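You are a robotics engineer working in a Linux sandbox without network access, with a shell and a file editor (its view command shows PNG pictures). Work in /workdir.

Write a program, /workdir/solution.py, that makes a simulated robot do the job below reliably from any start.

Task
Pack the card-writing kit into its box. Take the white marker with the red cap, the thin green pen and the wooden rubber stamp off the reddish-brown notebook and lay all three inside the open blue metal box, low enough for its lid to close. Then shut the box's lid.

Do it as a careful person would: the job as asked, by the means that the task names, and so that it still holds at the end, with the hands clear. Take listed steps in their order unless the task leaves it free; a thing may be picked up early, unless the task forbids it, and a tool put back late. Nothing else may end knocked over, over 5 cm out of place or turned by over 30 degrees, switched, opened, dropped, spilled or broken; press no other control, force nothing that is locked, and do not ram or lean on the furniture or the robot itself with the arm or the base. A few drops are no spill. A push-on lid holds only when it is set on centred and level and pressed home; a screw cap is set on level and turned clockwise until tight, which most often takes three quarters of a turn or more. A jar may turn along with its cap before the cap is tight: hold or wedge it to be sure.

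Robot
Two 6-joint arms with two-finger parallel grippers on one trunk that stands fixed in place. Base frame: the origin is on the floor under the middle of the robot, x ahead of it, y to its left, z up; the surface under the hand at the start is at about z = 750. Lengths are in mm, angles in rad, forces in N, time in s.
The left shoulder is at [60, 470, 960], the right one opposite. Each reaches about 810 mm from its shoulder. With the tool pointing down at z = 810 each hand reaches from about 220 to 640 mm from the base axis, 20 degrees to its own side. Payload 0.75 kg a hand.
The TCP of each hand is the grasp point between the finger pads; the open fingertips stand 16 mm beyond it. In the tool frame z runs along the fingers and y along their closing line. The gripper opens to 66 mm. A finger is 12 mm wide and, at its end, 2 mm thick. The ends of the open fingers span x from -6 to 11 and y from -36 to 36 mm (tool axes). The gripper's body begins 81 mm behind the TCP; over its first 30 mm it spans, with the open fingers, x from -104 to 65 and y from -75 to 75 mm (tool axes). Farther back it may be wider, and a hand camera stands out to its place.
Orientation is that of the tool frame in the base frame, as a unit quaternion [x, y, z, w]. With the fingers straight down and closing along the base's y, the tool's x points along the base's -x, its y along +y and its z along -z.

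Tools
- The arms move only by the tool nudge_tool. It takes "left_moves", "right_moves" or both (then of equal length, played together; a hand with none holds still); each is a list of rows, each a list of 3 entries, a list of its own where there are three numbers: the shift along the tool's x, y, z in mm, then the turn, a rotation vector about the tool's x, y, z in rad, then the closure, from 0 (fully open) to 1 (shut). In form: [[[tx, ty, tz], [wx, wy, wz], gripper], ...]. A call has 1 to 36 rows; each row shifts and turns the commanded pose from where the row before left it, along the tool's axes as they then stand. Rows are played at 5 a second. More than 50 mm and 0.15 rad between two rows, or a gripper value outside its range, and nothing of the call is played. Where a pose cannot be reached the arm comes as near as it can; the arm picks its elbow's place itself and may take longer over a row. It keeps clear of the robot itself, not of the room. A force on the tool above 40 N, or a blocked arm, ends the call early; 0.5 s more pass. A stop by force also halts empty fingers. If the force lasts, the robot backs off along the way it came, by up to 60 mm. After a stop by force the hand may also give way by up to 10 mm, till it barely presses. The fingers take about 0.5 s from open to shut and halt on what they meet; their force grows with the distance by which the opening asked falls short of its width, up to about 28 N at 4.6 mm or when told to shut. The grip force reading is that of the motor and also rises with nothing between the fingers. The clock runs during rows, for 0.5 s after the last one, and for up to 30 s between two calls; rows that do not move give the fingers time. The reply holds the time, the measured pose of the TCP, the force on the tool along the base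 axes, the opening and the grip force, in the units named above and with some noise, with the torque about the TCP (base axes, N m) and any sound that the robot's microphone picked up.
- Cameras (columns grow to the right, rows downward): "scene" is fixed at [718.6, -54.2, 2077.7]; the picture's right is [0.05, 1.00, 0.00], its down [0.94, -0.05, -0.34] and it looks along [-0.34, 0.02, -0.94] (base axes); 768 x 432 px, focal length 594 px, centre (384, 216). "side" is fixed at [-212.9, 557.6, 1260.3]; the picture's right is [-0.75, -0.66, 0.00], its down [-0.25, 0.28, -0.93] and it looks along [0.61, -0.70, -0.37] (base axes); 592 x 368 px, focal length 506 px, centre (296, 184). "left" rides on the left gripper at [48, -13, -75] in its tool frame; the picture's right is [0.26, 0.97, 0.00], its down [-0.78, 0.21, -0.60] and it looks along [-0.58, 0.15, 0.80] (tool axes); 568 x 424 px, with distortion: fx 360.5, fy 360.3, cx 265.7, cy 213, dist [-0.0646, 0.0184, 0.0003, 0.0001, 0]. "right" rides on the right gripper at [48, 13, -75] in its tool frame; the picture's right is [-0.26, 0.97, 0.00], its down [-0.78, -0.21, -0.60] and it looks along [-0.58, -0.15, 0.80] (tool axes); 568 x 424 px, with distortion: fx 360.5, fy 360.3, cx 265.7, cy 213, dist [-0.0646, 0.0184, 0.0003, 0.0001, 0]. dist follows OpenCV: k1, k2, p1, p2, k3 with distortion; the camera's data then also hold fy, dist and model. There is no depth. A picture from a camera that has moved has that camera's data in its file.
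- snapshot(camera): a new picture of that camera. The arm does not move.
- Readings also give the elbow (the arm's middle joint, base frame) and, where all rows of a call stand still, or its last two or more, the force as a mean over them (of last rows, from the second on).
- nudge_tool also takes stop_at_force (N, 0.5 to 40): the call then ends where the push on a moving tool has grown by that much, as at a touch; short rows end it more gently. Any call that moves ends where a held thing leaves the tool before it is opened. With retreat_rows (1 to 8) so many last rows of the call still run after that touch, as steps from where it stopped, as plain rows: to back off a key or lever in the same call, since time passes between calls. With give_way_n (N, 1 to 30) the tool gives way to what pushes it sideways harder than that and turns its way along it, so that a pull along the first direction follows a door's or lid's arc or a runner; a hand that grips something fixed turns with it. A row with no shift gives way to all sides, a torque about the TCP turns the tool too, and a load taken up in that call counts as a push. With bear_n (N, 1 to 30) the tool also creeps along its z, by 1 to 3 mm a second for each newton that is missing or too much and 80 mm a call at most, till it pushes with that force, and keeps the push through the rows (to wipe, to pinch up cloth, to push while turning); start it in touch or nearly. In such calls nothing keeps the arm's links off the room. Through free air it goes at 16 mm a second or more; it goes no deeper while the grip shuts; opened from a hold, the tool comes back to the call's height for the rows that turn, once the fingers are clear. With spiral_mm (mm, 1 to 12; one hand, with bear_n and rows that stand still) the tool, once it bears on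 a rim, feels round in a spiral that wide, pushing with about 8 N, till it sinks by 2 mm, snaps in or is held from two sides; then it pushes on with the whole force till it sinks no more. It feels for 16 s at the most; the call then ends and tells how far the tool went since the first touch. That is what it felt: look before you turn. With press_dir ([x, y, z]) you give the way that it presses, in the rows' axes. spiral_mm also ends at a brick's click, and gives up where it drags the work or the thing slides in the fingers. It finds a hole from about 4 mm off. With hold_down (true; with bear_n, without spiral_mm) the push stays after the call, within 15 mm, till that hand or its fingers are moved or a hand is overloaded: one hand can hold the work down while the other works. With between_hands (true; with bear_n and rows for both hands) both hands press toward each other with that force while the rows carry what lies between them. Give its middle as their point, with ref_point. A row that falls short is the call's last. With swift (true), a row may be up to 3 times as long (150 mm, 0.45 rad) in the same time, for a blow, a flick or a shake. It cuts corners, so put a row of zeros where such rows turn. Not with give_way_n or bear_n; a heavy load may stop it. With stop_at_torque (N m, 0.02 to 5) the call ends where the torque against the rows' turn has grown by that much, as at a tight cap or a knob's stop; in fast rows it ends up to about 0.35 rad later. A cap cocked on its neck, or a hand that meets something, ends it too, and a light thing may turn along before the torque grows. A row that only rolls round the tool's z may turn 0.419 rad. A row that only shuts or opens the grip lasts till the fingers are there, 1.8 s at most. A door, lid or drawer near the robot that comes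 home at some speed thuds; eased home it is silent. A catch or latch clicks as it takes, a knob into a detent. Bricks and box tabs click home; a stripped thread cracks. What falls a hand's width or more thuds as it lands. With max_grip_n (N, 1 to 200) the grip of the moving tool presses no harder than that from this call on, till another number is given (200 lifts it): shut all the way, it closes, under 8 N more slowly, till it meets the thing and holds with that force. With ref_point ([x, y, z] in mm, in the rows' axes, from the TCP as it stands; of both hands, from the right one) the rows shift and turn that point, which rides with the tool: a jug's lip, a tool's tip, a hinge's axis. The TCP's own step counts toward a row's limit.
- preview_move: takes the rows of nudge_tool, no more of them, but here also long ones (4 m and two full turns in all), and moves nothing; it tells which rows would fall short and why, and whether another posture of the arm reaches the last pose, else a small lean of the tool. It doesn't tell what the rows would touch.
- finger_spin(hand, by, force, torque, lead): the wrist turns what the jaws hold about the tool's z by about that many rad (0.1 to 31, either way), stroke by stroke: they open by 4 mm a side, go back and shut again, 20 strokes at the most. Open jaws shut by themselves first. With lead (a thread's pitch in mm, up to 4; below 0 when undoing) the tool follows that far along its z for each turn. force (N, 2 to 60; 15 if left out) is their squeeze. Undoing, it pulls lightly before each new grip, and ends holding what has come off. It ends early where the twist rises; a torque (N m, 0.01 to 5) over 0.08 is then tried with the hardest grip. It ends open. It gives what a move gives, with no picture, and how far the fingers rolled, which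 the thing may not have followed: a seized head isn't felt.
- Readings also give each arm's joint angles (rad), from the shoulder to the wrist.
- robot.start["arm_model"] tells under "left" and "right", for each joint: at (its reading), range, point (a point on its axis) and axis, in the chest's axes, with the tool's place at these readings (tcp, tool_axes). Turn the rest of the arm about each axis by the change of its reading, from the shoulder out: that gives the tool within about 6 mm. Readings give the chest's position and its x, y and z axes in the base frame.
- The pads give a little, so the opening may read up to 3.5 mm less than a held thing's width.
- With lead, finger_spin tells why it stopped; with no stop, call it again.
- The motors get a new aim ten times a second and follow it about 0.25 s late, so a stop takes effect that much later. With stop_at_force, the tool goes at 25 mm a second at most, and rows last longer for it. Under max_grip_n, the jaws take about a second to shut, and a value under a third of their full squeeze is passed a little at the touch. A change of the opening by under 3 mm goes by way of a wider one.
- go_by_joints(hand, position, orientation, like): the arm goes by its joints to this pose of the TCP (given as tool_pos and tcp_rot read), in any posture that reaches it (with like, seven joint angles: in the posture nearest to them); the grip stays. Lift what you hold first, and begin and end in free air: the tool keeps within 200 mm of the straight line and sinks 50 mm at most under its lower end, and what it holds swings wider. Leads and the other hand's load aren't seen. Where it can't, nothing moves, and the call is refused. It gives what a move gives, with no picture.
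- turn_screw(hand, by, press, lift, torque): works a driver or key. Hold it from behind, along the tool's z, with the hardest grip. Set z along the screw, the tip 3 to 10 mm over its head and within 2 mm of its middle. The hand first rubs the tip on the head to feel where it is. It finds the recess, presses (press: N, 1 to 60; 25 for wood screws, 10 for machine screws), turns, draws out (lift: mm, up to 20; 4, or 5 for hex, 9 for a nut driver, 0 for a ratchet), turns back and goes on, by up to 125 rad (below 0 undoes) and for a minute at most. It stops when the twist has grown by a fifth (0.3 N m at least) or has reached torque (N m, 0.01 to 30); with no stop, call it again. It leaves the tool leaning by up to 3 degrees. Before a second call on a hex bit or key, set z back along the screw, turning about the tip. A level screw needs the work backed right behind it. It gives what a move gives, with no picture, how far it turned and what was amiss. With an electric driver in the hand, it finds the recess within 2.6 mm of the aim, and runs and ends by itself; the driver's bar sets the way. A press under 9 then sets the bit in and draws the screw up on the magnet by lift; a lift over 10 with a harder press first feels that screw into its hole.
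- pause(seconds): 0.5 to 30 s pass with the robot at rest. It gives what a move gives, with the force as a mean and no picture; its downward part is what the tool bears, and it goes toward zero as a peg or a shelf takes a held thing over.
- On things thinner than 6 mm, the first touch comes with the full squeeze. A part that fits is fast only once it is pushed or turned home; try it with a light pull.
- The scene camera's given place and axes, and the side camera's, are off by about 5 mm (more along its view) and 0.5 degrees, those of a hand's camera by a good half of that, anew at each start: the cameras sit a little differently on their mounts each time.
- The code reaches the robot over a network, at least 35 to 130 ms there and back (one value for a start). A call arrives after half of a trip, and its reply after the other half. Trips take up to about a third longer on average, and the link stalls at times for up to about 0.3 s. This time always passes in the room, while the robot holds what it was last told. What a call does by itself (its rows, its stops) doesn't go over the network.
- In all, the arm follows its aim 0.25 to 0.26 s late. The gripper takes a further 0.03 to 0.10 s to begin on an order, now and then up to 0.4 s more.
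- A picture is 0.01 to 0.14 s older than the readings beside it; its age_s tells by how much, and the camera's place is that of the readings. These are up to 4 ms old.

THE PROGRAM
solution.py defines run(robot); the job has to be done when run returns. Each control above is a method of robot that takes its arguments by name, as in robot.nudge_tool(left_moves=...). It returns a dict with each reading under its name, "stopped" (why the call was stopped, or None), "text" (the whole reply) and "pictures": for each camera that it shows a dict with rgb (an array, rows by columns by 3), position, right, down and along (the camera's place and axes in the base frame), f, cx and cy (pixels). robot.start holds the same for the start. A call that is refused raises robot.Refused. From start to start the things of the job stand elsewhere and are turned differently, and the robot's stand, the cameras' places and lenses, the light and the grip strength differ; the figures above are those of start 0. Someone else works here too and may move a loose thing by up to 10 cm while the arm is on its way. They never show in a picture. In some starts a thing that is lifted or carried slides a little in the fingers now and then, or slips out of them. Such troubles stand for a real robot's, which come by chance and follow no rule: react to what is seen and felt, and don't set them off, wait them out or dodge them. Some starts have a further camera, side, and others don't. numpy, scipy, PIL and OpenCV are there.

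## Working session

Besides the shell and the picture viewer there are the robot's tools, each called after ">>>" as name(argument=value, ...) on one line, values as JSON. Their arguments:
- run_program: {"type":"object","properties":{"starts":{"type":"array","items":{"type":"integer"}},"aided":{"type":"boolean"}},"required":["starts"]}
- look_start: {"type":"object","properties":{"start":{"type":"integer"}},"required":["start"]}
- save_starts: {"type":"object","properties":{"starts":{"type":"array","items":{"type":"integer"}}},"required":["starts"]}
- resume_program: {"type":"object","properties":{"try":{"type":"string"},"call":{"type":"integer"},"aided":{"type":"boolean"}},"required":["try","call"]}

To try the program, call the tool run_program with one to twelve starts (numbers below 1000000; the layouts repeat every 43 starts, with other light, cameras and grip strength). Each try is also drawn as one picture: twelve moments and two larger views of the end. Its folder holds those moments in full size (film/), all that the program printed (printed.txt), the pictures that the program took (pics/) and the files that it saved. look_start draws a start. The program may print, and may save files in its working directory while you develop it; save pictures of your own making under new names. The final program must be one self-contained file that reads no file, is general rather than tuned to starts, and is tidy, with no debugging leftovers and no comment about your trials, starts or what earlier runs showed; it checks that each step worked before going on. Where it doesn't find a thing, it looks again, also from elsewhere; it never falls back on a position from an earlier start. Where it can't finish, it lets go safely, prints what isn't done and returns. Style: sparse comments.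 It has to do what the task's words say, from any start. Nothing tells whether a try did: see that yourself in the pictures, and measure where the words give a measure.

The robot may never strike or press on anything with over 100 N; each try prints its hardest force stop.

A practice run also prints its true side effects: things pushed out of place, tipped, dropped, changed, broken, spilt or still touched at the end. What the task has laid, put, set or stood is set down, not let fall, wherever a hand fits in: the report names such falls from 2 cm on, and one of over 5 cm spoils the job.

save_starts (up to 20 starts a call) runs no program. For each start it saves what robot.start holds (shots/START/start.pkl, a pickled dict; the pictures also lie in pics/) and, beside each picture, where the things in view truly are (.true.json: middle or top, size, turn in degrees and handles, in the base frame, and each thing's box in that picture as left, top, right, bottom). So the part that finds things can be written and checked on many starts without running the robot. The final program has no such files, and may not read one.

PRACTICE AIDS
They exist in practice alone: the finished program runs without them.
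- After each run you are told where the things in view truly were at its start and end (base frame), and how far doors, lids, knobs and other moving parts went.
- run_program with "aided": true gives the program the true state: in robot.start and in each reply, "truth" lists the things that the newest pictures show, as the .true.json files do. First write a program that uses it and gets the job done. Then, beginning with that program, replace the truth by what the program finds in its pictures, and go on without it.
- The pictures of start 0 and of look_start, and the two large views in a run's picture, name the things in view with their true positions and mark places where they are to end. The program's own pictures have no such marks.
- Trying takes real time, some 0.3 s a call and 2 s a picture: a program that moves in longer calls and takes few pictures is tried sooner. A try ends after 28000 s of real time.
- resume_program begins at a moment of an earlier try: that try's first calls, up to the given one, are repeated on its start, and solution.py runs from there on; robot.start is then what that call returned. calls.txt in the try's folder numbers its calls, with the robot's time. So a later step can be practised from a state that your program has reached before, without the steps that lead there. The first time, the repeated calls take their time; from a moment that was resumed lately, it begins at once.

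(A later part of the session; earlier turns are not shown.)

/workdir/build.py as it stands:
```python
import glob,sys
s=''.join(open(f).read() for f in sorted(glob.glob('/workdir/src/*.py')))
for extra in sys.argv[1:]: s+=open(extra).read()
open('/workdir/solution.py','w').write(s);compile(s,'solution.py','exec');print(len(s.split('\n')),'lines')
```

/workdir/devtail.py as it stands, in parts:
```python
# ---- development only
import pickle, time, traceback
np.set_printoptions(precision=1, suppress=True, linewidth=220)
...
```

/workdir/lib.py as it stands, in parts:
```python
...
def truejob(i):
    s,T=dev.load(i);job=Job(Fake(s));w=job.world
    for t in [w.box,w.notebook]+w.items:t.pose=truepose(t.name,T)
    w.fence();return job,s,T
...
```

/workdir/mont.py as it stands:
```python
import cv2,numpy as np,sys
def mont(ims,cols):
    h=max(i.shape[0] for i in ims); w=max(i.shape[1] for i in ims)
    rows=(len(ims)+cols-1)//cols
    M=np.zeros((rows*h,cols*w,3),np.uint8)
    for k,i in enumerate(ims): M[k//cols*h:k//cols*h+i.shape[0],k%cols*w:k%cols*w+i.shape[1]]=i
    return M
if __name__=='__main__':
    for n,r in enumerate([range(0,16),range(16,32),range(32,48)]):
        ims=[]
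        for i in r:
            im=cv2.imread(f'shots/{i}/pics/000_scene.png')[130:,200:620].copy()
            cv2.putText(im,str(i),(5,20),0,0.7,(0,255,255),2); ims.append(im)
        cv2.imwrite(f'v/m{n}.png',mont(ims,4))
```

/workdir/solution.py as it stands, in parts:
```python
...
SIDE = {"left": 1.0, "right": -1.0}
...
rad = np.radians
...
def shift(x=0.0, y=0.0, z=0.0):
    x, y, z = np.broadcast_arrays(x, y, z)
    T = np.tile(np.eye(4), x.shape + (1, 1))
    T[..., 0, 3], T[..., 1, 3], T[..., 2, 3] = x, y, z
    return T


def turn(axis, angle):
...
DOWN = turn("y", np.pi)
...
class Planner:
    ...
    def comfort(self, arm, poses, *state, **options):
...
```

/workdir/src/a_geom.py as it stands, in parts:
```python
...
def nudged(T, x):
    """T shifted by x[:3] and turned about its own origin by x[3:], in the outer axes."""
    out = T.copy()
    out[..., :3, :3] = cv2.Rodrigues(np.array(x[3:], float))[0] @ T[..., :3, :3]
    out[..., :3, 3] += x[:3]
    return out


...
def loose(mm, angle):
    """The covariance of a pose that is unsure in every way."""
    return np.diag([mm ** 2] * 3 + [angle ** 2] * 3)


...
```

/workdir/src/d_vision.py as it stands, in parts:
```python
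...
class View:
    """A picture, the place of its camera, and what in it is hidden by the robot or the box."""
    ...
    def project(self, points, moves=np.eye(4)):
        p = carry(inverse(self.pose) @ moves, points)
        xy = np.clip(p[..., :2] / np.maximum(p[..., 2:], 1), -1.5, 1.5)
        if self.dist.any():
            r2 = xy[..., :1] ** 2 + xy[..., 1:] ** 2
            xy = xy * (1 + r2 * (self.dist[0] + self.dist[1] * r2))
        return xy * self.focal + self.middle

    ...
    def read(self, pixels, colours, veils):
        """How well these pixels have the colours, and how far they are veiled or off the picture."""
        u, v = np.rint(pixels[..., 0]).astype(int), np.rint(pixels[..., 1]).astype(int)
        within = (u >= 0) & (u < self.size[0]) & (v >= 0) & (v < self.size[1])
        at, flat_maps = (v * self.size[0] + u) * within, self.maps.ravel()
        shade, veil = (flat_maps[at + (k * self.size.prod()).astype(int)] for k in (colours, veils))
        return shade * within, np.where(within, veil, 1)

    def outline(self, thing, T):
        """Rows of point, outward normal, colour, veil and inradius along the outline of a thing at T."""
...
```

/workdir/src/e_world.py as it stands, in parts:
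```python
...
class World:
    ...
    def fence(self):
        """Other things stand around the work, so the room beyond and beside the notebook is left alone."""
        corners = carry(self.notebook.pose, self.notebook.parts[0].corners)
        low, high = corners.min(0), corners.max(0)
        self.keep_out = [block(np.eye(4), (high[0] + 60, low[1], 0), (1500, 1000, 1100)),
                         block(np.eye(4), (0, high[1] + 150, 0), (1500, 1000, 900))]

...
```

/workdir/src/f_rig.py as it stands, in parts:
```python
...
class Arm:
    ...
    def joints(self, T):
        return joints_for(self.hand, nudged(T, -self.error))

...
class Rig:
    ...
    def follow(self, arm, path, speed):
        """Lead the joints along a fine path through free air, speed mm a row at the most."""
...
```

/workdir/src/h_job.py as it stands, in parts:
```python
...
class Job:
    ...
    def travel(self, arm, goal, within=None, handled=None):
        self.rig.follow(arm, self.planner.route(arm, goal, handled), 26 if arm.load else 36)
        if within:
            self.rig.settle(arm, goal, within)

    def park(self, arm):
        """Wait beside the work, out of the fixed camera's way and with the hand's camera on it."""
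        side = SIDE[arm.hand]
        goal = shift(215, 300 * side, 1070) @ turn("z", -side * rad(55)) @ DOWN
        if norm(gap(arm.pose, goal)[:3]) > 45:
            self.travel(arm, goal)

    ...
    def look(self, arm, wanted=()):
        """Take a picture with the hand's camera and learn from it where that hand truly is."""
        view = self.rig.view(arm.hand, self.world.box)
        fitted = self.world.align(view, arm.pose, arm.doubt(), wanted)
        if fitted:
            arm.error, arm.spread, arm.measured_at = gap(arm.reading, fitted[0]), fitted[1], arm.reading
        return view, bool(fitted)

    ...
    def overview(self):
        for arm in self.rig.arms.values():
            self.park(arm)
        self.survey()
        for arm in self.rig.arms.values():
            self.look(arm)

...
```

```bash
cd /workdir; cat src/h_job.py; cat lib.py; cat ov.py; cat u5.py
```

```text
# ---------------------------------------------------------------- the job

class Job:
    def __init__(self, robot):
        self.rig, self.world = Rig(robot), World()
        self.planner = Planner(self.rig, self.world)

    def travel(self, arm, goal, within=None, handled=None):
        self.rig.follow(arm, self.planner.route(arm, goal, handled), 26 if arm.load else 36)
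        if within:
            self.rig.settle(arm, goal, within)

    def park(self, arm):
        """Wait beside the work, out of the fixed camera's way and with the hand's camera on it."""
        side = SIDE[arm.hand]
        goal = shift(215, 300 * side, 1070) @ turn("z", -side * rad(55)) @ DOWN
        if norm(gap(arm.pose, goal)[:3]) > 45:
            self.travel(arm, goal)

    def survey(self, radius=200):
        self.world.survey(self.rig.view("scene", self.world.box), radius)

    def look(self, arm, wanted=()):
        """Take a picture with the hand's camera and learn from it where that hand truly is."""
        view = self.rig.view(arm.hand, self.world.box)
        fitted = self.world.align(view, arm.pose, arm.doubt(), wanted)
        if fitted:
            arm.error, arm.spread, arm.measured_at = gap(arm.reading, fitted[0]), fitted[1], arm.reading
        return view, bool(fitted)

    def hold(self, arm, item, grip):
        """Shut the fingers and check that the item is between them."""
        self.rig.set_opening(arm, 0)
        if not grip.width - 6 < arm.width < grip.width + 6:
            return False
        arm.load, arm.grip = item, grip._replace(pose=item.regarded(grip.pose))
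        self.world.held.add(item)
        return True

    def check_hold(self, arm):
        if arm.width < 3:
            raise Trouble(f"the {arm.load.name} slipped out")

    def pick(self, arm, item, move):
        rig, grip = self.rig, item.picks[move.index]
        self.park(rig.other(arm))
        arm.opening = opening_for(grip)
        self.travel(arm, backed(move.pose, move.way, 80))
        self.survey()
        for height in (32, 5):
            planned = move.pose @ inverse(grip.pose)
            if not self.look(arm, [item])[1] or item.pose is None:
                raise Trouble(f"the {item.name} is not where it was")
            x = gap(planned, item.pose)
            if norm(x[:3]) > 14 or norm(x[3:]) > rad(14):
                raise Trouble(f"the {item.name} has moved")
            move = move._replace(pose=item.pose @ grip.pose)
            rig.glide(arm, [backed(move.pose, move.way, height + 20), backed(move.pose, move.way, height)][height > 5:],
                      within=2.5 if height > 5 else None)
        floor = self.world.floor_at(item.pose[:3, 3])
        if carry(move.pose, [(PAD_MIDDLE, 0, TIP)])[0, 2] < floor + 5:
            rig.feel_down(arm, 12)
        else:
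            rig.glide(arm, [move.pose], within=2.5)
        if not self.hold(arm, item, grip):
            rig.set_opening(arm, opening_for(grip))
            rig.glide(arm, [backed(arm.pose, move.way, 80)])
            raise Trouble(f"the fingers missed the {item.name}")
        rig.glide(arm, [backed(arm.pose, UP, 10), backed(backed(arm.pose, UP, 10), move.way, 65)])
        self.check_hold(arm)

    def measure_load(self, giver, taker):
        """Find the held item in the picture of the other hand's camera."""
        item = giver.load
        item.pose = giver.pose @ inverse(giver.grip.pose)
        view, _ = self.look(taker)
        expected = item.pose
        T = view.climb(view.outline(item, expected), giver.pose[:3, 3], loose(6, rad(5)), 800) @ expected
        item.pose = T
        view.fit([item], [loose(5, rad(5))])
        share, in_sight = view.match(item, item.pose)
        if share < 0.5 or in_sight < 0.15:
            item.pose = expected
            return False
        giver.grip = giver.grip._replace(pose=inverse(item.pose) @ giver.pose)
        return True

    def pass_over(self, giver, meeting):
        rig, item, take = self.rig, giver.load, meeting.take
        taker = rig.other(giver)
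        self.travel(giver, meeting.giver_pose)
        self.check_hold(giver)
        taker.opening = FULL_OPEN
        self.travel(taker, giver.pose @ inverse(giver.grip.pose) @ take.pose @ shift(z=-70))
        for distance in (32, 0):
            self.check_hold(giver)
            self.measure_load(giver, taker)
            taker.opening = opening_for(take)
            rig.glide(taker, [item.pose @ take.pose @ shift(z=-distance)], within=2)
        if not self.hold(taker, item, take):
            rig.set_opening(taker, opening_for(take))
            rig.glide(taker, [taker.pose @ shift(z=-70)])
            raise Trouble(f"the {taker.hand} hand missed the {item.name}")
        width, giver.load, giver.grip = giver.grip.width, None, None
        rig.set_opening(giver, width + 16)
        rig.glide(giver, [giver.pose @ shift(z=-70)])
        self.check_hold(taker)
        self.park(giver)
        return taker

    def place(self, arm):
        rig, item = self.rig, arm.load
        move = self.planner.placing(arm, item, arm.grip, self.planner.spots(item))
        self.travel(arm, backed(move.pose, move.way, 140))
        self.check_hold(arm)
        self.survey()
        self.look(arm)
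        rig.glide(arm, [backed(move.pose, move.way, 75)], within=3)
        above = backed(move.pose, UP, 10)
        rig.glide(arm, [backed(above, move.way, 15), above])
        self.check_hold(arm)
        rig.feel_down(arm, 18)
        width, item.pose = arm.grip.width, move.pose @ inverse(arm.grip.pose)
        arm.load, arm.grip = None, None
        self.world.held.discard(item)
        self.world.last_seen[item] = item.pose[:3, 3]
        rig.set_opening(arm, width + 10)
        rig.glide(arm, [backed(arm.pose, UP, 20), backed(move.pose, move.way, 90), backed(move.pose, move.way, 140)])

    def overview(self):
        for arm in self.rig.arms.values():
            self.park(arm)
        self.survey()
        for arm in self.rig.arms.values():
            self.look(arm)

    def pack(self, item):
        arm, move, meeting = self.planner.fetching(item)
        self.pick(arm, item, move)
        if meeting:
            arm = self.pass_over(arm, meeting)
        self.place(arm)


def run(robot):
    job = Job(robot)
    job.overview()
    for item in job.world.items:
        job.pack(item)
        job.overview()
import glob
exec(compile(''.join(open(f).read() for f in sorted(glob.glob('/workdir/src/*.py'))),'all.py','exec'))
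open('/workdir/all.py','w').write(''.join(open(f).read() for f in sorted(glob.glob('/workdir/src/*.py'))))
import dev,time,pickle
from mont import mont
np.set_printoptions(precision=1,suppress=True,linewidth=200)
NAMES={'box':'cash box','notebook':'notebook','marker':'marker pen','pen':'pen','stamp':'rubber stamp'}
def truepose(name,T):
    t=T[NAMES[name]];c=t['centre'];y=rad(t['yaw'])
    if name=='box':return shift(c[0],c[1],750)@turn('z',y)
    if name=='notebook':return shift(c[0],c[1],750)@turn('z',y+np.pi/2)
    if name=='stamp':return shift(c[0],c[1],764)@turn('z',np.pi/2)
    return shift(c[0],c[1],764+(9.2 if name=='marker' else 5.2))@turn('z',np.pi/2)
def paint(view,things,s=1):
    im=cv2.resize(view.rgb[...,::-1].astype(np.uint8),None,fx=s,fy=s,interpolation=cv2.INTER_CUBIC)
    for t in things:
        if t.pose is None: continue
        o=view.outline(t,t.pose)
        for u,v in (view.project(o[:,:3])+.5)*s-.5:
            if abs(u)<3000 and abs(v)<3000: cv2.circle(im,(int(u*16),int(v*16)),24,(0,255,255),-1,cv2.LINE_AA,4)
    return im
def mapim(view):
    pal=np.array([(255,80,0),(40,60,130),(0,0,255),(230,230,230),(0,220,0),(0,190,240),(90,40,90)],np.float32)
    return np.clip(np.tensordot(view.maps[:7],pal,(0,0)),0,255).astype(np.uint8)
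class Fake:
    def __init__(s,start): s.start=start
def truejob(i):
    s,T=dev.load(i);job=Job(Fake(s));w=job.world
    for t in [w.box,w.notebook]+w.items:t.pose=truepose(t.name,T)
    w.fence();return job,s,T
def describe(T):
    z=T[:3,2];x=-T[:3,0]
    return '(%4.0f %4.0f %4.0f) tilt%3.0f yaw%5.0f'%(*T[:3,3],np.degrees(np.arccos(-z[2])),np.degrees(np.arctan2(x[1],x[0])))
import glob,sys,cv2,re
from mont import mont
d=sorted(glob.glob('runs/'+sys.argv[1]+'*'))[-1];lo,hi=(int(sys.argv[2]),int(sys.argv[3])) if len(sys.argv)>3 else (0,999)
fs=[f for f in sorted(glob.glob(d+'/o*.jpg')) if lo<=int(re.findall(r'o(\d+)_',f)[-1])<=hi and (len(sys.argv)>4 or 'scene' not in f)]
ims=[cv2.imread(f) for f in fs];ims=[cv2.resize(i if i.shape[1]==568 else i[:,100:680],(426,318),interpolation=cv2.INTER_AREA) for i in ims]
cv2.imwrite('v/a.png',mont(ims,4));print(len(ims))
from lib import *
import sys
for i in range(int(sys.argv[1]),int(sys.argv[2])):
    job,s,T=truejob(i);w=job.world;P=job.planner;out=[]
    for it in w.items:
        t0=time.time()
        try:arm,pk,m=P.fetching(it)
        except Trouble as e: out.append(str(e));continue
        g=it.picks[pk.index];txt='%s %s%3.0f t%2.0f'%(it.name[0],arm.hand[0],pk.score,np.degrees(np.arccos(-pk.pose[2,2])))
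        if m:
            txt+=' P%3.0f z%4.0f a%2.0f'%(m.score,m.giver_pose[2,3],P.hands_apart(arm,g,[m.take])[0]);arm=job.rig.other(arm);g=m.take._replace(pose=it.regarded(m.take.pose))
        else: txt+=' '*15
        pl=P.placing(arm,it,g,P.spots(it));it.pose=pl.pose@inverse(g.pose);L=inverse(w.box.pose)@it.pose
        room=P.room(arm,arm.joints(pl.pose)[0],g.width+10,it,g.pose,low=True)
        out.append(txt+' pl%3.0f r%2.0f y%3.0f %2.0fs'%(pl.score,room,carry(L,it.balls[:,:3]).mean(0)[1],time.time()-t0))
    print('%2d'%i,' | '.join(out),flush=True)
```

```bash
cd /workdir; python3 build.py; cat > w1.py <<'E'
from lib import *
job,s,T=truejob(3);arm=job.rig.arms['left'];rng=np.random.default_rng(1);c=[]
for k in range(300):
    roll = rng.choice([0, 0, 12, 45, 55]) * -SIDE[arm.hand]
    P = shift(rng.uniform(280, 470), rng.uniform(-80, 200) * SIDE[arm.hand], rng.uniform(870, 1000)) @ turn('x', rad(roll)) @ turn('z', rng.uniform(-np.pi, np.pi)) @ turn('y', rad(rng.choice([0, 0, 20, -20]))) @ DOWN
    c.append(job.planner.comfort(arm, P[None], 66)[0])
print(np.percentile(c,[10,50,70,90,100]))
E
timeout 100 python3 w1.py; cat runs/009_start3/printed.txt | head; sed -n '/^# ---- development only/,$p' runs/009_start3/solution.py | tail -45 | head -22
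```

```text
1180 lines
[-200.   20.   20.   20.   20.]
    arm, pick, m = out; say('PLAN', item.name, arm.hand, 'pick %.0f' % pick.score, desc(pick.pose), 'pass %.0f %s' % (m.score, desc(m.giver_pose)) if m else '')
wrap(Planner, 'fetching', after=_fetch)
for _n in ('pick', 'pass_over', 'place'):
    wrap(Job, _n, before=lambda job, arm, *a, _n=_n: say(_n.upper(), arm.hand))
_ti = Trouble.__init__
def _trouble(self, *a): say('TROUBLE', *a); print('%.0f TROUBLE' % _S['t'], *a); Exception.__init__(self, *a)
Trouble.__init__ = _trouble
_run = run
def run(robot):
    t0 = time.time()
    try: _run(Spy(robot))
    except Exception: say(traceback.format_exc()); print(traceback.format_exc()[-600:])
    finally:
        pickle.dump(_S['shots'], open('shots.pkl', 'wb')); print('sim %.0f s, real %.0f s, %d calls' % (_S['t'], time.time() - t0, _S['calls']))


def _run(robot):
    job = Job(robot); rig = job.rig; job.overview(); rng = np.random.default_rng(int(robot.start['left_tool_pos'][0]))
    data, servo = [], []
    play = Rig.play
    def logged(self, arm, aims):
        a0 = arm.aim.copy(); play(self, arm, aims); r = _S['last']
```

View /workdir/start0/pics/000_scene.png

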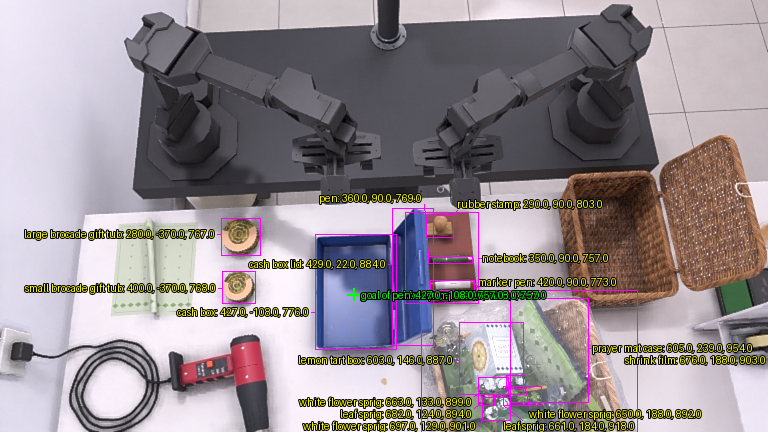

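```bash
cd /workdir; python3 ov.py 008; grep -E "look|load|PLAN|PLACE|PICK|PASS" runs/008_start1/log.txt | cut -c1-200; cat dev.py
```

```text
21
  6.2 c4 look left True (210 305 1070) tilt3 yaw-54 err [-4.   4.1 -1.1  3.5 -0.9  0.7] sd [3.  3.3 2.5 0.5 0.5 0.4] b 0.92/0.56 n 0.96/0.96 m 0.93/1.00 p 0.89/0.99 s 0.85/1.00
  6.2 c5 look right True (204 -306 1072) tilt1 yaw55 err [-9.5 -5.2  2.7  0.6  0.5 -0.4] sd [3.8 2.7 3.2 0.2 0.4 0.4] b 0.71/0.97 n 0.70/0.54 m 0.65/1.00 p 0.86/0.91 s 0.85/0.41
  6.2 c5 PLAN marker left pick 14 (410 184 780) tilt0 yaw-90 pass 17 (342 56 884) tilt55 yaw-180
  6.2 c5 PICK left
 22.0 c8 look left True (402 175 860) tilt0 yaw-92 err [-12.6  -2.   -0.6   3.5  -0.8  -0.3] sd [2.2 2.3 2.4 0.8 0.9 0.5] b 0.97/0.21 n 0.87/0.26 m 0.99/0.62 p 0.93/0.42 s 1.00/0.10
 28.9 c12 look left True (409 184 814) tilt0 yaw-90 err [-13.   -0.1   2.9   4.1  -0.4  -0.4] sd [1.4 1.9 1.3 0.5 0.6 0.5] b 0.98/0.15 n 0.87/0.26 m 0.92/0.69 p 0.95/0.31 s 0.00/0.00
 39.8 c19 PASS_OVER left
 59.9 c23 look right True (407 -13 928) tilt50 yaw-2 err [ 2.1 -7.5 -8.1  1.3  0.4 -1.9] sd [5.9 1.9 3.5 0.5 1.3 0.7] b 1.00/0.23 n 0.73/0.28 p 0.00/0.00 s 0.00/0.00
 59.9 c23 load True marker moved [  5.4  -5.8 -14.6   6.2  -1.2  -5.7] 0.60/0.41
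 67.2 c28 look right True (398 3 895) tilt55 yaw-6 err [ 4.9 -9.  -8.1  0.8  0.7 -1.6] sd [4.3 1.6 2.7 0.4 1.1 0.6] b 0.99/0.20 n 0.65/0.26 p 0.00/0.00 s 0.00/0.00
 67.2 c28 load True marker moved [ 2.3  1.8  0.   1.1 -2.5 -3.6] 0.53/0.45
 88.9 c35 PLACE right
102.8 c39 look right True (376 -25 911) tilt13 yaw-177 err [-9.  -5.  -6.1  1.5  0.1  0.2] sd [5.5 2.7 5.6 0.8 1.  1. ] b 0.09/0.18 n 0.75/0.44 p 0.88/0.92 s 0.77/0.53
125.2 c52 look left True (223 299 1068) tilt1 yaw-54 err [-6.1 -0.4 -2.2  4.1 -0.9  0.8] sd [3.4 3.3 2.9 0.5 0.6 0.3] b 0.91/0.38 n 0.98/0.79 m 0.82/0.67 p 0.86/1.00 s 0.72/0.57
125.2 c53 look right True (209 -305 1086) tilt0 yaw54 err [-11.   -5.9   5.6   0.4   0.5  -0.2] sd [5.  4.1 5.6 0.3 0.7 0.8] b 0.79/0.50 n 0.15/0.15 m 0.69/1.00 p 0.00/0.00 s 0.00/0.07
125.2 c53 PLAN pen left pick 15 (335 218 780) tilt0 yaw89 
125.2 c53 PICK left
139.5 c56 look left True (331 222 855) tilt1 yaw87 err [-9.5  0.1 -0.8  4.  -0.5 -1.6] sd [2.7 1.8 0.5 0.8 1.  0.8] b 0.00/0.00 n 0.81/0.41 m 0.00/0.00 p 0.97/0.43 s 0.90/0.68
146.0 c60 look left True (336 215 811) tilt0 yaw89 err [-8.9 -1.  -0.6  4.  -0.3 -1.4] sd [2.1 1.5 1.5 0.7 0.8 0.7] b 0.00/0.00 n 0.78/0.20 m 0.00/0.00 p 0.99/0.54 s 0.82/0.49
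157.8 c68 PLACE left
173.2 c72 look left True (373 -10 902) tilt1 yaw-178 err [-9.1  1.4 -2.2  3.8 -0.6  0.4] sd [8.7 3.  6.8 1.4 1.7 0.8] b 0.66/0.13 n 0.94/0.11 m -0.03/0.40 s 0.00/0.00
204.9 c90 look left True (217 303 1069) tilt1 yaw-55 err [-6.4  2.  -4.8  3.7 -1.   0.8] sd [4.5 4.3 3.7 0.6 0.7 0.4] b 0.85/0.39 n 0.98/0.66 m 0.80/0.41 p 0.00/0.28 s 0.88/0.42
204.9 c91 look right True (207 -309 1088) tilt0 yaw54 err [-10.9  -6.6   6.9   0.5   0.7  -0.1] sd [4.  3.5 4.3 0.2 0.6 0.6] b 0.66/0.57 n 0.18/0.13 m 0.42/1.00 p 0.73/0.82 s 0.00/0.04
204.9 c91 PLAN stamp left pick 15 (269 184 829) tilt0 yaw93 pass -5 (348 86 905) tilt55 yaw0
204.9 c91 PICK left
218.3 c94 look left True (270 184 916) tilt1 yaw92 err [-4.2  3.4 -1.6  3.2 -0.9 -0.4] sd [2.3 3.1 2.2 0.7 0.6 0.7] b 0.00/0.00 n 1.00/0.40 m 0.00/0.00 p 0.00/0.00 s 0.95/1.00
223.5 c97 look left True (267 186 860) tilt0 yaw90 err [-5.1  1.4 -1.9  3.4 -0.9 -0.6] sd [1.6 2.4 1.3 0.6 0.5 0.6] b 0.00/0.00 n 1.00/0.29 m 0.00/0.00 p 0.00/0.00 s 0.96/1.00
231.6 c101 PASS_OVER left
246.3 c104 look right True (341 17 950) tilt35 yaw-90 err [-14.3  -5.8   0.5  -0.2  -0.7  -1.3] sd [3.8 3.4 2.2 1.  1.1 0.4] b 0.76/0.22 n 0.87/0.45 m 0.97/0.56 p 0.94/0.80
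246.3 c104 load True stamp moved [-20.2 -16.3   2.5  -7.7   3.1  -1.8] 0.84/0.81
251.0 c107 look right True (329 27 916) tilt27 yaw-93 err [-14.2  -5.7   0.3  -0.   -0.8  -1.3] sd [2.8 2.6 2.7 0.9 1.  0.3] b 0.67/0.21 n 0.80/0.24 m 0.98/0.16 p 0.00/0.22
251.0 c107 load True stamp moved [ -2.6  -0.1 -15.6  -4.8   0.4  -0.3] 0.91/0.80
271.2 c116 PLACE right
278.9 c119 look right False (381 -88 893) tilt3 yaw59 err [-14.2  -5.7   0.3  -0.   -0.8  -1.3] sd [2.8 2.6 2.7 0.9 1.  0.3] b 0.38/0.26 n 0.00/0.00 m 0.00/0.78 p 0.38/0.58
300.1 c130 look left True (213 297 1075) tilt1 yaw-53 err [-4.1 -2.6 -3.4  4.  -1.   1.1] sd [4.2 4.  3.1 0.5 0.6 0.4] b 0.90/0.41 n 0.95/0.85 m 0.48/0.99 p 0.01/0.99 s -0.15/0.47
300.1 c131 look right False (213 -304 1074) tilt1 yaw55 err [-14.2  -5.7   0.3  -0.   -0.8  -1.3] sd [2.8 2.6 2.7 0.9 1.  0.3] b 0.32/0.49 n -0.17/0.04 m 0.15/0.96 p -0.02/0.72 s 0.22/0.81
import json,pickle,cv2,numpy as np
from scipy.spatial.transform import Rotation as Rot
from mont import mont
def load(i):
    s=pickle.load(open(f'shots/{i}/start.pkl','rb'))
    T={}
    for c in ['scene','left','right','side']:
        try:
            for t in json.load(open(f'shots/{i}/pics/000_{c}.true.json'))['things']: T.setdefault(t['name'],t)
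        except FileNotFoundError: pass
    return s,T
def camR(c):
    R=np.array([c['right'],c['down'],c['along']],float).T
    u,_,v=np.linalg.svd(R); return u@v
def proj(c,P):
    Q=(np.asarray(P,float)-c['position'])@camR(c)
    x=Q[...,0]/Q[...,2];y=Q[...,1]/Q[...,2]
    if 'dist' in c:
        k=c['dist'];r2=x*x+y*y;d=1+k[0]*r2+k[1]*r2*r2
        x,y=x*d+2*k[2]*x*y+k[3]*(r2+2*x*x),y*d+k[2]*(r2+2*y*y)+2*k[3]*x*y
    return np.stack([c['f']*x+c['cx'],c.get('fy',c['f'])*y+c['cy']],-1)
def ray(c,uv):
    uv=np.asarray(uv,float).reshape(-1,1,2)
    K=np.array([[c['f'],0,c['cx']],[0,c.get('fy',c['f']),c['cy']],[0,0,1]])
    xy=cv2.undistortPoints(uv,K,np.array(c.get('dist',np.zeros(5)),float)).reshape(-1,2)
    return np.c_[xy,np.ones(len(xy))]@camR(c).T
def onz(c,uv,z):
    d=ray(c,uv); return c['position']+d*((z-c['position'][2])/d[:,2:])
def rz(a): return Rot.from_euler('z',a,degrees=True).as_matrix()
def rx(a): return Rot.from_euler('x',a,degrees=True).as_matrix()
def boxedges(lo,hi):
    E=[]
    for a in range(3):
        b,c=(a+1)%3,(a+2)%3
        for u in(lo,hi):
            for v in(lo,hi):
                p=np.zeros(3);p[b]=u[b];p[c]=v[c];q=p.copy();p[a]=lo[a];q[a]=hi[a];E.append([p,q])
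    return np.array(E)
def draw(im,c,E,col,s=1):
    for e in E:
        P=np.linspace(e[0],e[1],20); P=P[((P-c['position'])@np.array(c['along']))>5]
        if len(P)<2: continue
        uv=(proj(c,P)+0.0)*s-0.5
        uv=uv[(np.abs(uv)<5000).all(1)]
        cv2.polylines(im,[(uv*16).astype(np.int32)],False,col,1,cv2.LINE_AA,4)
def big(c,s): return cv2.resize(c['rgb'][...,::-1].copy(),None,fx=s,fy=s,interpolation=cv2.INTER_CUBIC)
def crop(im,c,P,s,r):
    u,v=(proj(c,P)*s).astype(int); im=cv2.copyMakeBorder(im,r,r,r,r,cv2.BORDER_CONSTANT)
    u=np.clip(u,0,im.shape[1]-2*r);v=np.clip(v,0,im.shape[0]-2*r)
    return im[v:v+2*r,u:u+2*r]
```

View /workdir/v/a.png

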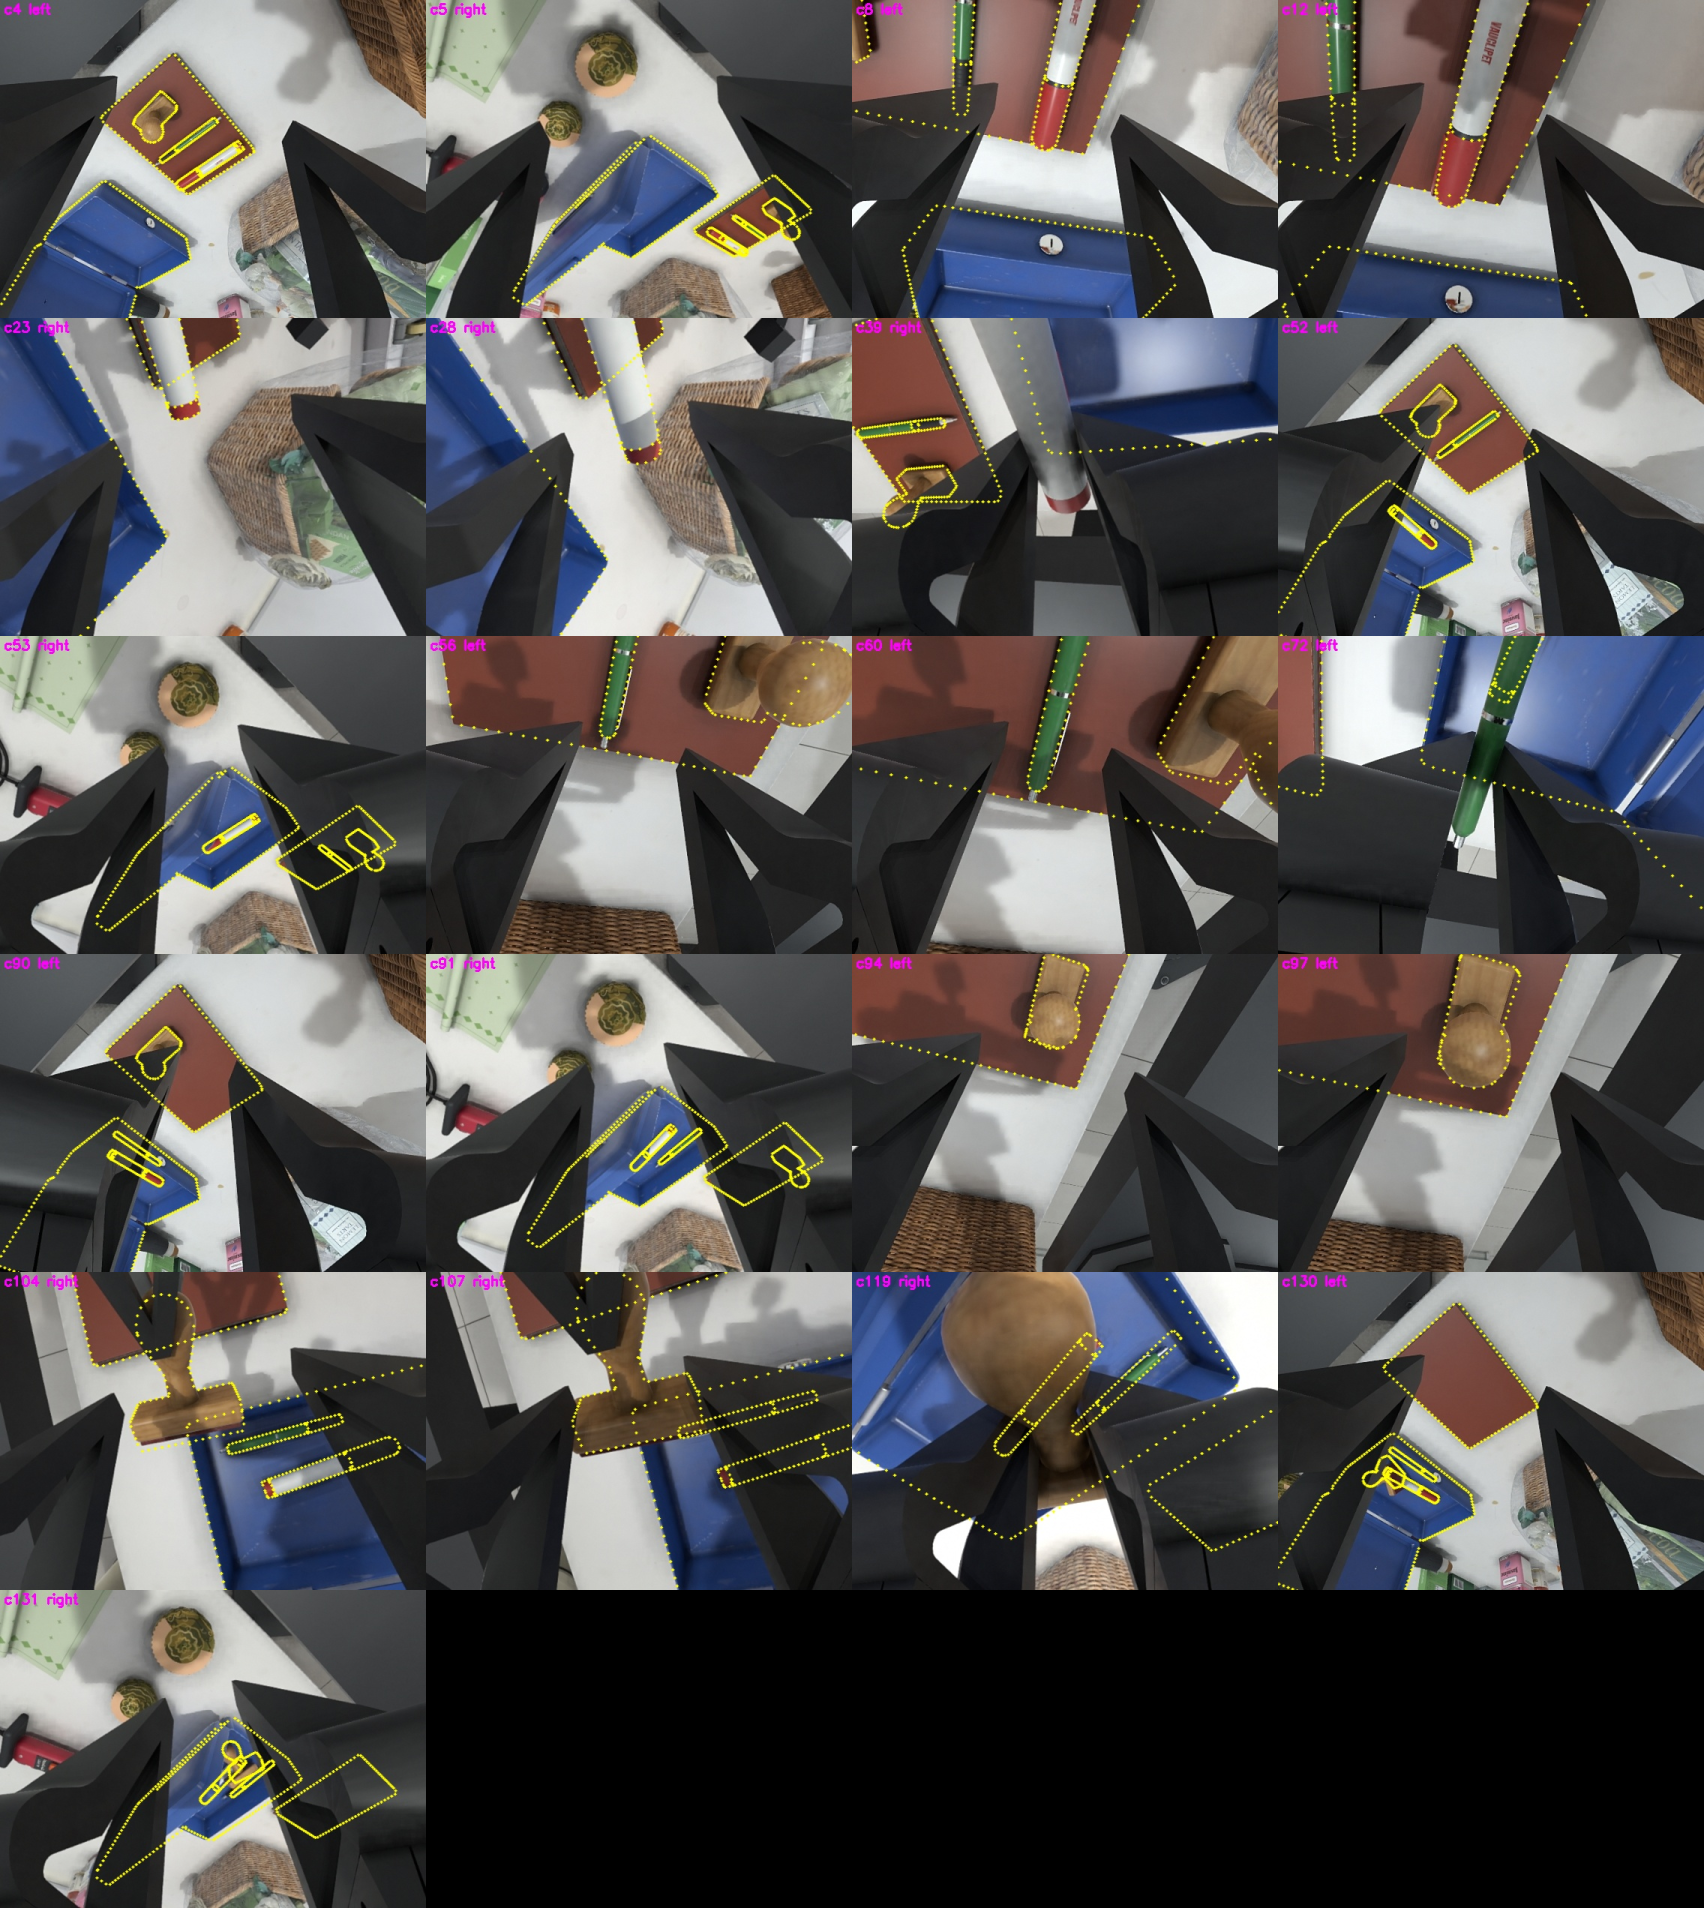

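```bash
cd /workdir; sed -i 's/block(np.eye(4), (0, high\[1\] + 150, 0), (1500, 1000, 900))/block(np.eye(4), (190, high[1] + 150, 0), (1500, 1000, 900))/' src/e_world.py
sed -i 's/^import pickle, time, traceback/import pickle, time, traceback, faulthandler/; s/^    t0 = time.time()$/    t0 = time.time(); faulthandler.dump_traceback_later(2400, exit=True, file=_LOG)/; s/^        pickle.dump(_S\[.shots.\], open/        faulthandler.cancel_dump_traceback_later(); pickle.dump(_S["shots"], open/' devtail.py; tail -8 devtail.py
cat > exp1.py <<'E'

def sample_poses(job, arm, v, rng):
    out = []
    for k in range(1500):
        roll = rng.choice([0, 0, 12, 45, 55]) * -SIDE[arm.hand]
        P = shift(rng.uniform(280, 470), rng.uniform(-80, 200) * SIDE[arm.hand], rng.uniform(870, 1000)) @ turn('x', rad(roll)) @ turn('z', rng.uniform(-np.pi, np.pi)) @ turn('y', rad(rng.choice([0, 0, 20, -20]))) @ DOWN
        if job.planner.comfort(arm, P[None], 66)[0] < 25: continue
        v.pose = P @ arm.mount
        uv = np.concatenate([v.project(v.outline(t, t.pose)[:, :3]) for t in (job.world.box, job.world.notebook)])
        if ((uv[:, 1] > 0) & (uv[:, 1] < 300) & (abs(uv[:, 0] - 270) < np.where(uv[:, 1] < 110, 270, 120))).sum() < 70: continue
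        out.append(P)
        if len(out) == 16: break
    return out

def _run(robot):
    job = Job(robot); rig = job.rig; job.overview(); rng = np.random.default_rng(int(robot.start['left_tool_pos'][0]))
    data, servo = [], []
    play = Rig.play
    def logged(self, arm, aims):
        a0 = arm.aim.copy(); play(self, arm, aims); r = _S['last']
        servo.append((arm.hand, a0, np.array(aims), arm.q.copy(), r[arm.hand + '_force'], r[arm.hand + '_torque'], r[arm.hand + '_joint angles']))
    Rig.play = logged
    try:
        for arm in rig.arms.values():
            for n, P in enumerate(sample_poses(job, arm, _S['view'], rng)):
                try: job.travel(arm, P)
                except Trouble: continue
                if n % 4 == 0:
                    for k in range(3): rig.follow(arm, arm.joints(nudged(arm.pose, np.r_[rng.normal(0, 4, 3), 0, 0, 0])[None])[0], 12)
                arm.spread = arm.spread + loose(6, rad(1))
                job.look(arm)
                data.append(dict(hand=arm.hand, reading=arm.reading, q=arm.q, error=arm.error, pic=_S['pic'][1], mount=arm.mount, lead=arm.aim - arm.q, n=len(servo), box=job.world.box.pose, notebook=job.world.notebook.pose))
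            job.park(arm)
    finally:
        pickle.dump((data, servo), open('data.pkl', 'wb')); _S['shots'] = _S['shots'][:1]
E
cat > w1.py <<'E'
from lib import *
exec(open('exp1.py').read())
for i in (3,9,22,27):
    job,s,T=truejob(i)
    for arm in job.rig.arms.values():
        t0=time.time();print(i,arm.hand,len(sample_poses(job,arm,View(s['pictures']['right'],job.world.box),np.random.default_rng(1))),round(time.time()-t0))
E
timeout 300 python3 w1.py; python3 build.py devtail.py exp1.py
```

```text
Trouble.__init__ = _trouble
_run = run
def run(robot):
    t0 = time.time(); faulthandler.dump_traceback_later(2400, exit=True, file=_LOG)
    try: _run(Spy(robot))
    except Exception: say(traceback.format_exc()); print(traceback.format_exc()[-600:])
    finally:
        faulthandler.cancel_dump_traceback_later(); pickle.dump(_S["shots"], open('shots.pkl', 'wb')); print('sim %.0f s, real %.0f s, %d calls' % (_S['t'], time.time() - t0, _S['calls']))
3 left 16 1
3 right 16 0
9 left 16 1
9 right 16 1
22 left 16 0
22 right 16 0
27 left 16 1
27 right 16 0
1299 lines
```

>>> run_program(starts=[3,9,22,27], aided=true)

```text
start 3: the program ran to its end; ended at 213 s after 96 calls; force stops 0; side effects: none; picture: runs/010_start3/film.png
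truly, at the start (base frame, mm): marker pen middle [470.0, 190.0, 773.0], turned -90.0 degrees; cash box middle [447.0, -40.0, 776.0], turned -92.0 degrees; rubber stamp middle [340.0, 190.0, 803.0], turned -90.0 degrees; pen middle [410.0, 190.0, 769.0], turned -90.0 degrees; cash box lid middle [577.0, -45.0, 884.0], turned to 105.0 degrees (shut 0.0, open 105.0); notebook middle [400.0, 190.0, 757.0], turned -90.0 degrees; prayer mat case middle [655.0, 339.0, 954.0], turned 21.0 degrees; lemon tart box middle [653.0, 246.0, 887.0], turned 5.0 degrees; white flower sprig middle [713.0, 233.0, 899.0], turned -82.0 degrees; large brocade gift tub middle [330.0, -270.0, 767.0], turned -90.0 degrees; white flower sprig middle [700.0, 288.0, 892.0], turned -81.0 degrees; leaf sprig middle [711.0, 284.0, 918.0], turned -81.0 degrees; leaf sprig middle [732.0, 224.0, 894.0], turned -81.0 degrees; small brocade gift tub middle [450.0, -270.0, 768.0], turned -90.0 degrees; white flower sprig middle [747.0, 229.0, 901.0], turned -81.0 degrees; shrink film middle [726.0, 288.0, 903.0]
truly, at the end (base frame, mm): marker pen middle [470.0, 190.0, 773.0], turned -90.0 degrees; cash box middle [447.0, -40.0, 776.0], turned -92.0 degrees; rubber stamp middle [340.0, 190.0, 803.0], turned -90.0 degrees; pen middle [410.0, 190.0, 769.0], turned -90.0 degrees; cash box lid middle [577.0, -45.0, 884.0], turned to 105.0 degrees (shut 0.0, open 105.0); large brocade gift tub middle [330.0, -270.0, 767.0], turned -90.0 degrees; small brocade gift tub middle [450.0, -270.0, 768.0], turned -90.0 degrees; notebook middle [400.0, 190.0, 757.0], turned -90.0 degrees; lining cloth middle [390.0, -470.0, 756.0]; brown hamper middle [400.0, 570.0, 812.0], turned -90.0 degrees; prayer mat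 case middle [655.0, 339.0, 954.0], turned 21.0 degrees
truly, parts that move: cash box lid turns from 0 (shut) to 105 (open) degrees: 105 at the start, 105 to 105 on the way, 105 at the end; packed hamper lid turns from 0 (shut) to 110 (open) degrees: 109.5 at the start, 109.5 to 109.5 on the way, 109.5 at the end; heat gun switch slides from 0 (shut) to 21 (open) mm: 0 at the start, 0 to 0 on the way, 0 at the end
sim 213 s, real 345 s, 96 calls

start 9: the program ran to its end; ended at 223 s after 95 calls; force stops 0; side effects: none; picture: runs/010_start9/film.png
truly, at the start (base frame, mm): marker pen middle [420.0, 90.0, 773.0], turned -90.0 degrees; cash box middle [442.0, -162.0, 776.0], turned -171.0 degrees; rubber stamp middle [290.0, 90.0, 803.0], turned -90.0 degrees; pen middle [360.0, 90.0, 769.0], turned -90.0 degrees; cash box lid middle [463.0, -290.0, 884.0], turned to 105.0 degrees (shut 0.0, open 105.0); notebook middle [350.0, 90.0, 757.0], turned -90.0 degrees; small brocade gift tub middle [400.0, -370.0, 768.0], turned -90.0 degrees; large brocade gift tub middle [280.0, -370.0, 767.0], turned -90.0 degrees; lemon tart box middle [603.0, 146.0, 887.0], turned 5.0 degrees; prayer mat case middle [605.0, 239.0, 954.0], turned 21.0 degrees; heat gun switch middle [572.0, -417.0, 804.0], slid to 0.0 (shut 0.0, open 21.0); white flower sprig middle [663.0, 133.0, 899.0], turned -82.0 degrees; heat gun middle [643.0, -392.0, 782.0], turned 10.0 degrees; white flower sprig middle [650.0, 189.0, 892.0], turned -81.0 degrees; leaf sprig middle [661.0, 184.0, 918.0], turned -81.0 degrees; leaf sprig middle [682.0, 124.0, 894.0], turned -81.0 degrees
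truly, at the end (base frame, mm): marker pen middle [420.0, 90.0, 773.0], turned -90.0 degrees; cash box middle [442.0, -162.0, 776.0], turned -171.0 degrees; rubber stamp middle [290.0, 90.0, 803.0], turned -90.0 degrees; pen middle [360.0, 90.0, 769.0], turned -90.0 degrees; cash box lid middle [463.0, -290.0, 884.0], turned to 105.0 degrees (shut 0.0, open 105.0); large brocade gift tub middle [280.0, -370.0, 767.0], turned -90.0 degrees; brown hamper middle [350.0, 470.0, 812.0], turned -90.0 degrees; small brocade gift tub middle [400.0, -370.0, 768.0], turned -90.0 degrees; notebook middle [350.0, 90.0, 757.0], turned -90.0 degrees; prayer mat case middle [605.0, 239.0, 954.0], turned 21.0 degrees; lining cloth middle [340.0, -570.0, 756.0]
truly, parts that move: cash box lid turns from 0 (shut) to 105 (open) degrees: 105 at the start, 105 to 105 on the way, 105 at the end; heat gun switch slides from 0 (shut) to 21 (open) mm: 0 at the start, 0 to 0 on the way, 0 at the end; brown hamper lid turns from 0 (shut) to 110 (open) degrees: 110 at the start, 110 to 110 on the way, 110 at the end; packed hamper lid turns from 0 (shut) to 110 (open) degrees: 109.5 at the start, 109.5 to 109.5 on the way, 109.5 at the end
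sim 223 s, real 368 s, 95 calls

start 22: the program ran to its end; ended at 216 s after 95 calls; force stops 0; side effects: none; picture: runs/010_start22/film.png
truly, at the start (base frame, mm): marker pen middle [470.0, 90.0, 773.0], turned -90.0 degrees; cash box middle [392.0, -147.0, 776.0], turned 108.0 degrees; rubber stamp middle [340.0, 90.0, 803.0], turned -90.0 degrees; pen middle [410.0, 90.0, 769.0], turned -90.0 degrees; cash box lid middle [268.0, -187.0, 884.0], turned to 105.0 degrees (shut 0.0, open 105.0); notebook middle [400.0, 90.0, 757.0], turned -90.0 degrees; large brocade gift tub middle [330.0, -370.0, 767.0], turned -90.0 degrees; prayer mat case middle [655.0, 239.0, 954.0], turned 21.0 degrees; lemon tart box middle [653.0, 146.0, 887.0], turned 5.0 degrees; small brocade gift tub middle [450.0, -370.0, 768.0], turned -90.0 degrees; white flower sprig middle [713.0, 133.0, 899.0], turned -82.0 degrees
truly, at the end (base frame, mm): marker pen middle [470.0, 90.0, 773.0], turned -90.0 degrees; cash box middle [392.0, -147.0, 776.0], turned 108.0 degrees; rubber stamp middle [340.0, 90.0, 803.0], turned -90.0 degrees; pen middle [410.0, 90.0, 769.0], turned -90.0 degrees; cash box lid middle [268.0, -187.0, 884.0], turned to 105.0 degrees (shut 0.0, open 105.0); large brocade gift tub middle [330.0, -370.0, 767.0], turned -90.0 degrees; brown hamper lid middle [400.0, 604.0, 971.0], turned to 110.0 degrees (shut 0.0, open 110.0); brown hamper middle [400.0, 470.0, 812.0], turned -90.0 degrees; small brocade gift tub middle [450.0, -370.0, 768.0], turned -90.0 degrees; notebook middle [400.0, 90.0, 757.0], turned -90.0 degrees
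truly, parts that move: cash box lid turns from 0 (shut) to 105 (open) degrees: 105 at the start, 105 to 105 on the way, 105 at the end; brown hamper lid turns from 0 (shut) to 110 (open) degrees: 110 at the start, 110 to 110 on the way, 110 at the end; packed hamper lid turns from 0 (shut) to 110 (open) degrees: 109.5 at the start, 109.5 to 109.5 on the way, 109.5 at the end; heat gun switch slides from 0 (shut) to 21 (open) mm: 0 at the start, 0 to 0 on the way, 0 at the end
sim 216 s, real 354 s, 95 calls

start 27: the program ran to its end; ended at 291 s after 103 calls; force stops 0; side effects: none; picture: runs/010_start27/film.png
truly, at the start (base frame, mm): marker pen middle [420.0, 190.0, 773.0], turned -90.0 degrees; cash box middle [374.0, -35.0, 776.0], turned 18.0 degrees; rubber stamp middle [290.0, 190.0, 803.0], turned -90.0 degrees; pen middle [360.0, 190.0, 769.0], turned -90.0 degrees; cash box lid middle [334.0, 89.0, 884.0], turned to 105.0 degrees (shut 0.0, open 105.0); notebook middle [350.0, 190.0, 757.0], turned -90.0 degrees; prayer mat case middle [605.0, 339.0, 954.0], turned 21.0 degrees; lemon tart box middle [603.0, 246.0, 887.0], turned 5.0 degrees; large brocade gift tub middle [280.0, -270.0, 767.0], turned -90.0 degrees; white flower sprig middle [663.0, 233.0, 899.0], turned -82.0 degrees; white flower sprig middle [650.0, 289.0, 892.0], turned -81.0 degrees; small brocade gift tub middle [400.0, -270.0, 768.0], turned -90.0 degrees; leaf sprig middle [661.0, 284.0, 918.0], turned -81.0 degrees; leaf sprig middle [682.0, 224.0, 894.0], turned -81.0 degrees; white flower sprig middle [697.0, 230.0, 901.0], turned -81.0 degrees; shrink film middle [676.0, 289.0, 903.0]
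truly, at the end (base frame, mm): marker pen middle [420.0, 190.0, 773.0], turned -90.0 degrees; cash box middle [374.0, -35.0, 776.0], turned 18.0 degrees; rubber stamp middle [290.0, 190.0, 803.0], turned -90.0 degrees; pen middle [360.0, 190.0, 769.0], turned -90.0 degrees; cash box lid middle [334.0, 89.0, 884.0], turned to 105.0 degrees (shut 0.0, open 105.0); large brocade gift tub middle [280.0, -270.0, 767.0], turned -90.0 degrees; small brocade gift tub middle [400.0, -270.0, 768.0], turned -90.0 degrees; notebook middle [350.0, 190.0, 757.0], turned -90.0 degrees; lining cloth middle [340.0, -470.0, 756.0]; prayer mat case middle [605.0, 339.0, 954.0], turned 21.0 degrees; brown hamper middle [350.0, 570.0, 812.0], turned -90.0 degrees; lemon tart box middle [603.0, 246.0, 887.0], turned 5.0 degrees; brown hamper lid middle [350.0, 704.0, 971.0], turned to 110.0 degrees (shut 0.0, open 110.0); heat gun switch middle [572.0, -317.0, 804.0], slid to 0.0 (shut 0.0, open 21.0)
truly, parts that move: cash box lid turns from 0 (shut) to 105 (open) degrees: 105 at the start, 105 to 105 on the way, 105 at the end; brown hamper lid turns from 0 (shut) to 110 (open) degrees: 110 at the start, 110 to 110 on the way, 110 at the end; heat gun switch slides from 0 (shut) to 21 (open) mm: 0 at the start, 0 to 0 on the way, 0 at the end; packed hamper lid turns from 0 (shut) to 110 (open) degrees: 109.5 at the start, 109.5 to 109.5 on the way, 109.5 at the end
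sim 291 s, real 469 s, 103 calls
```

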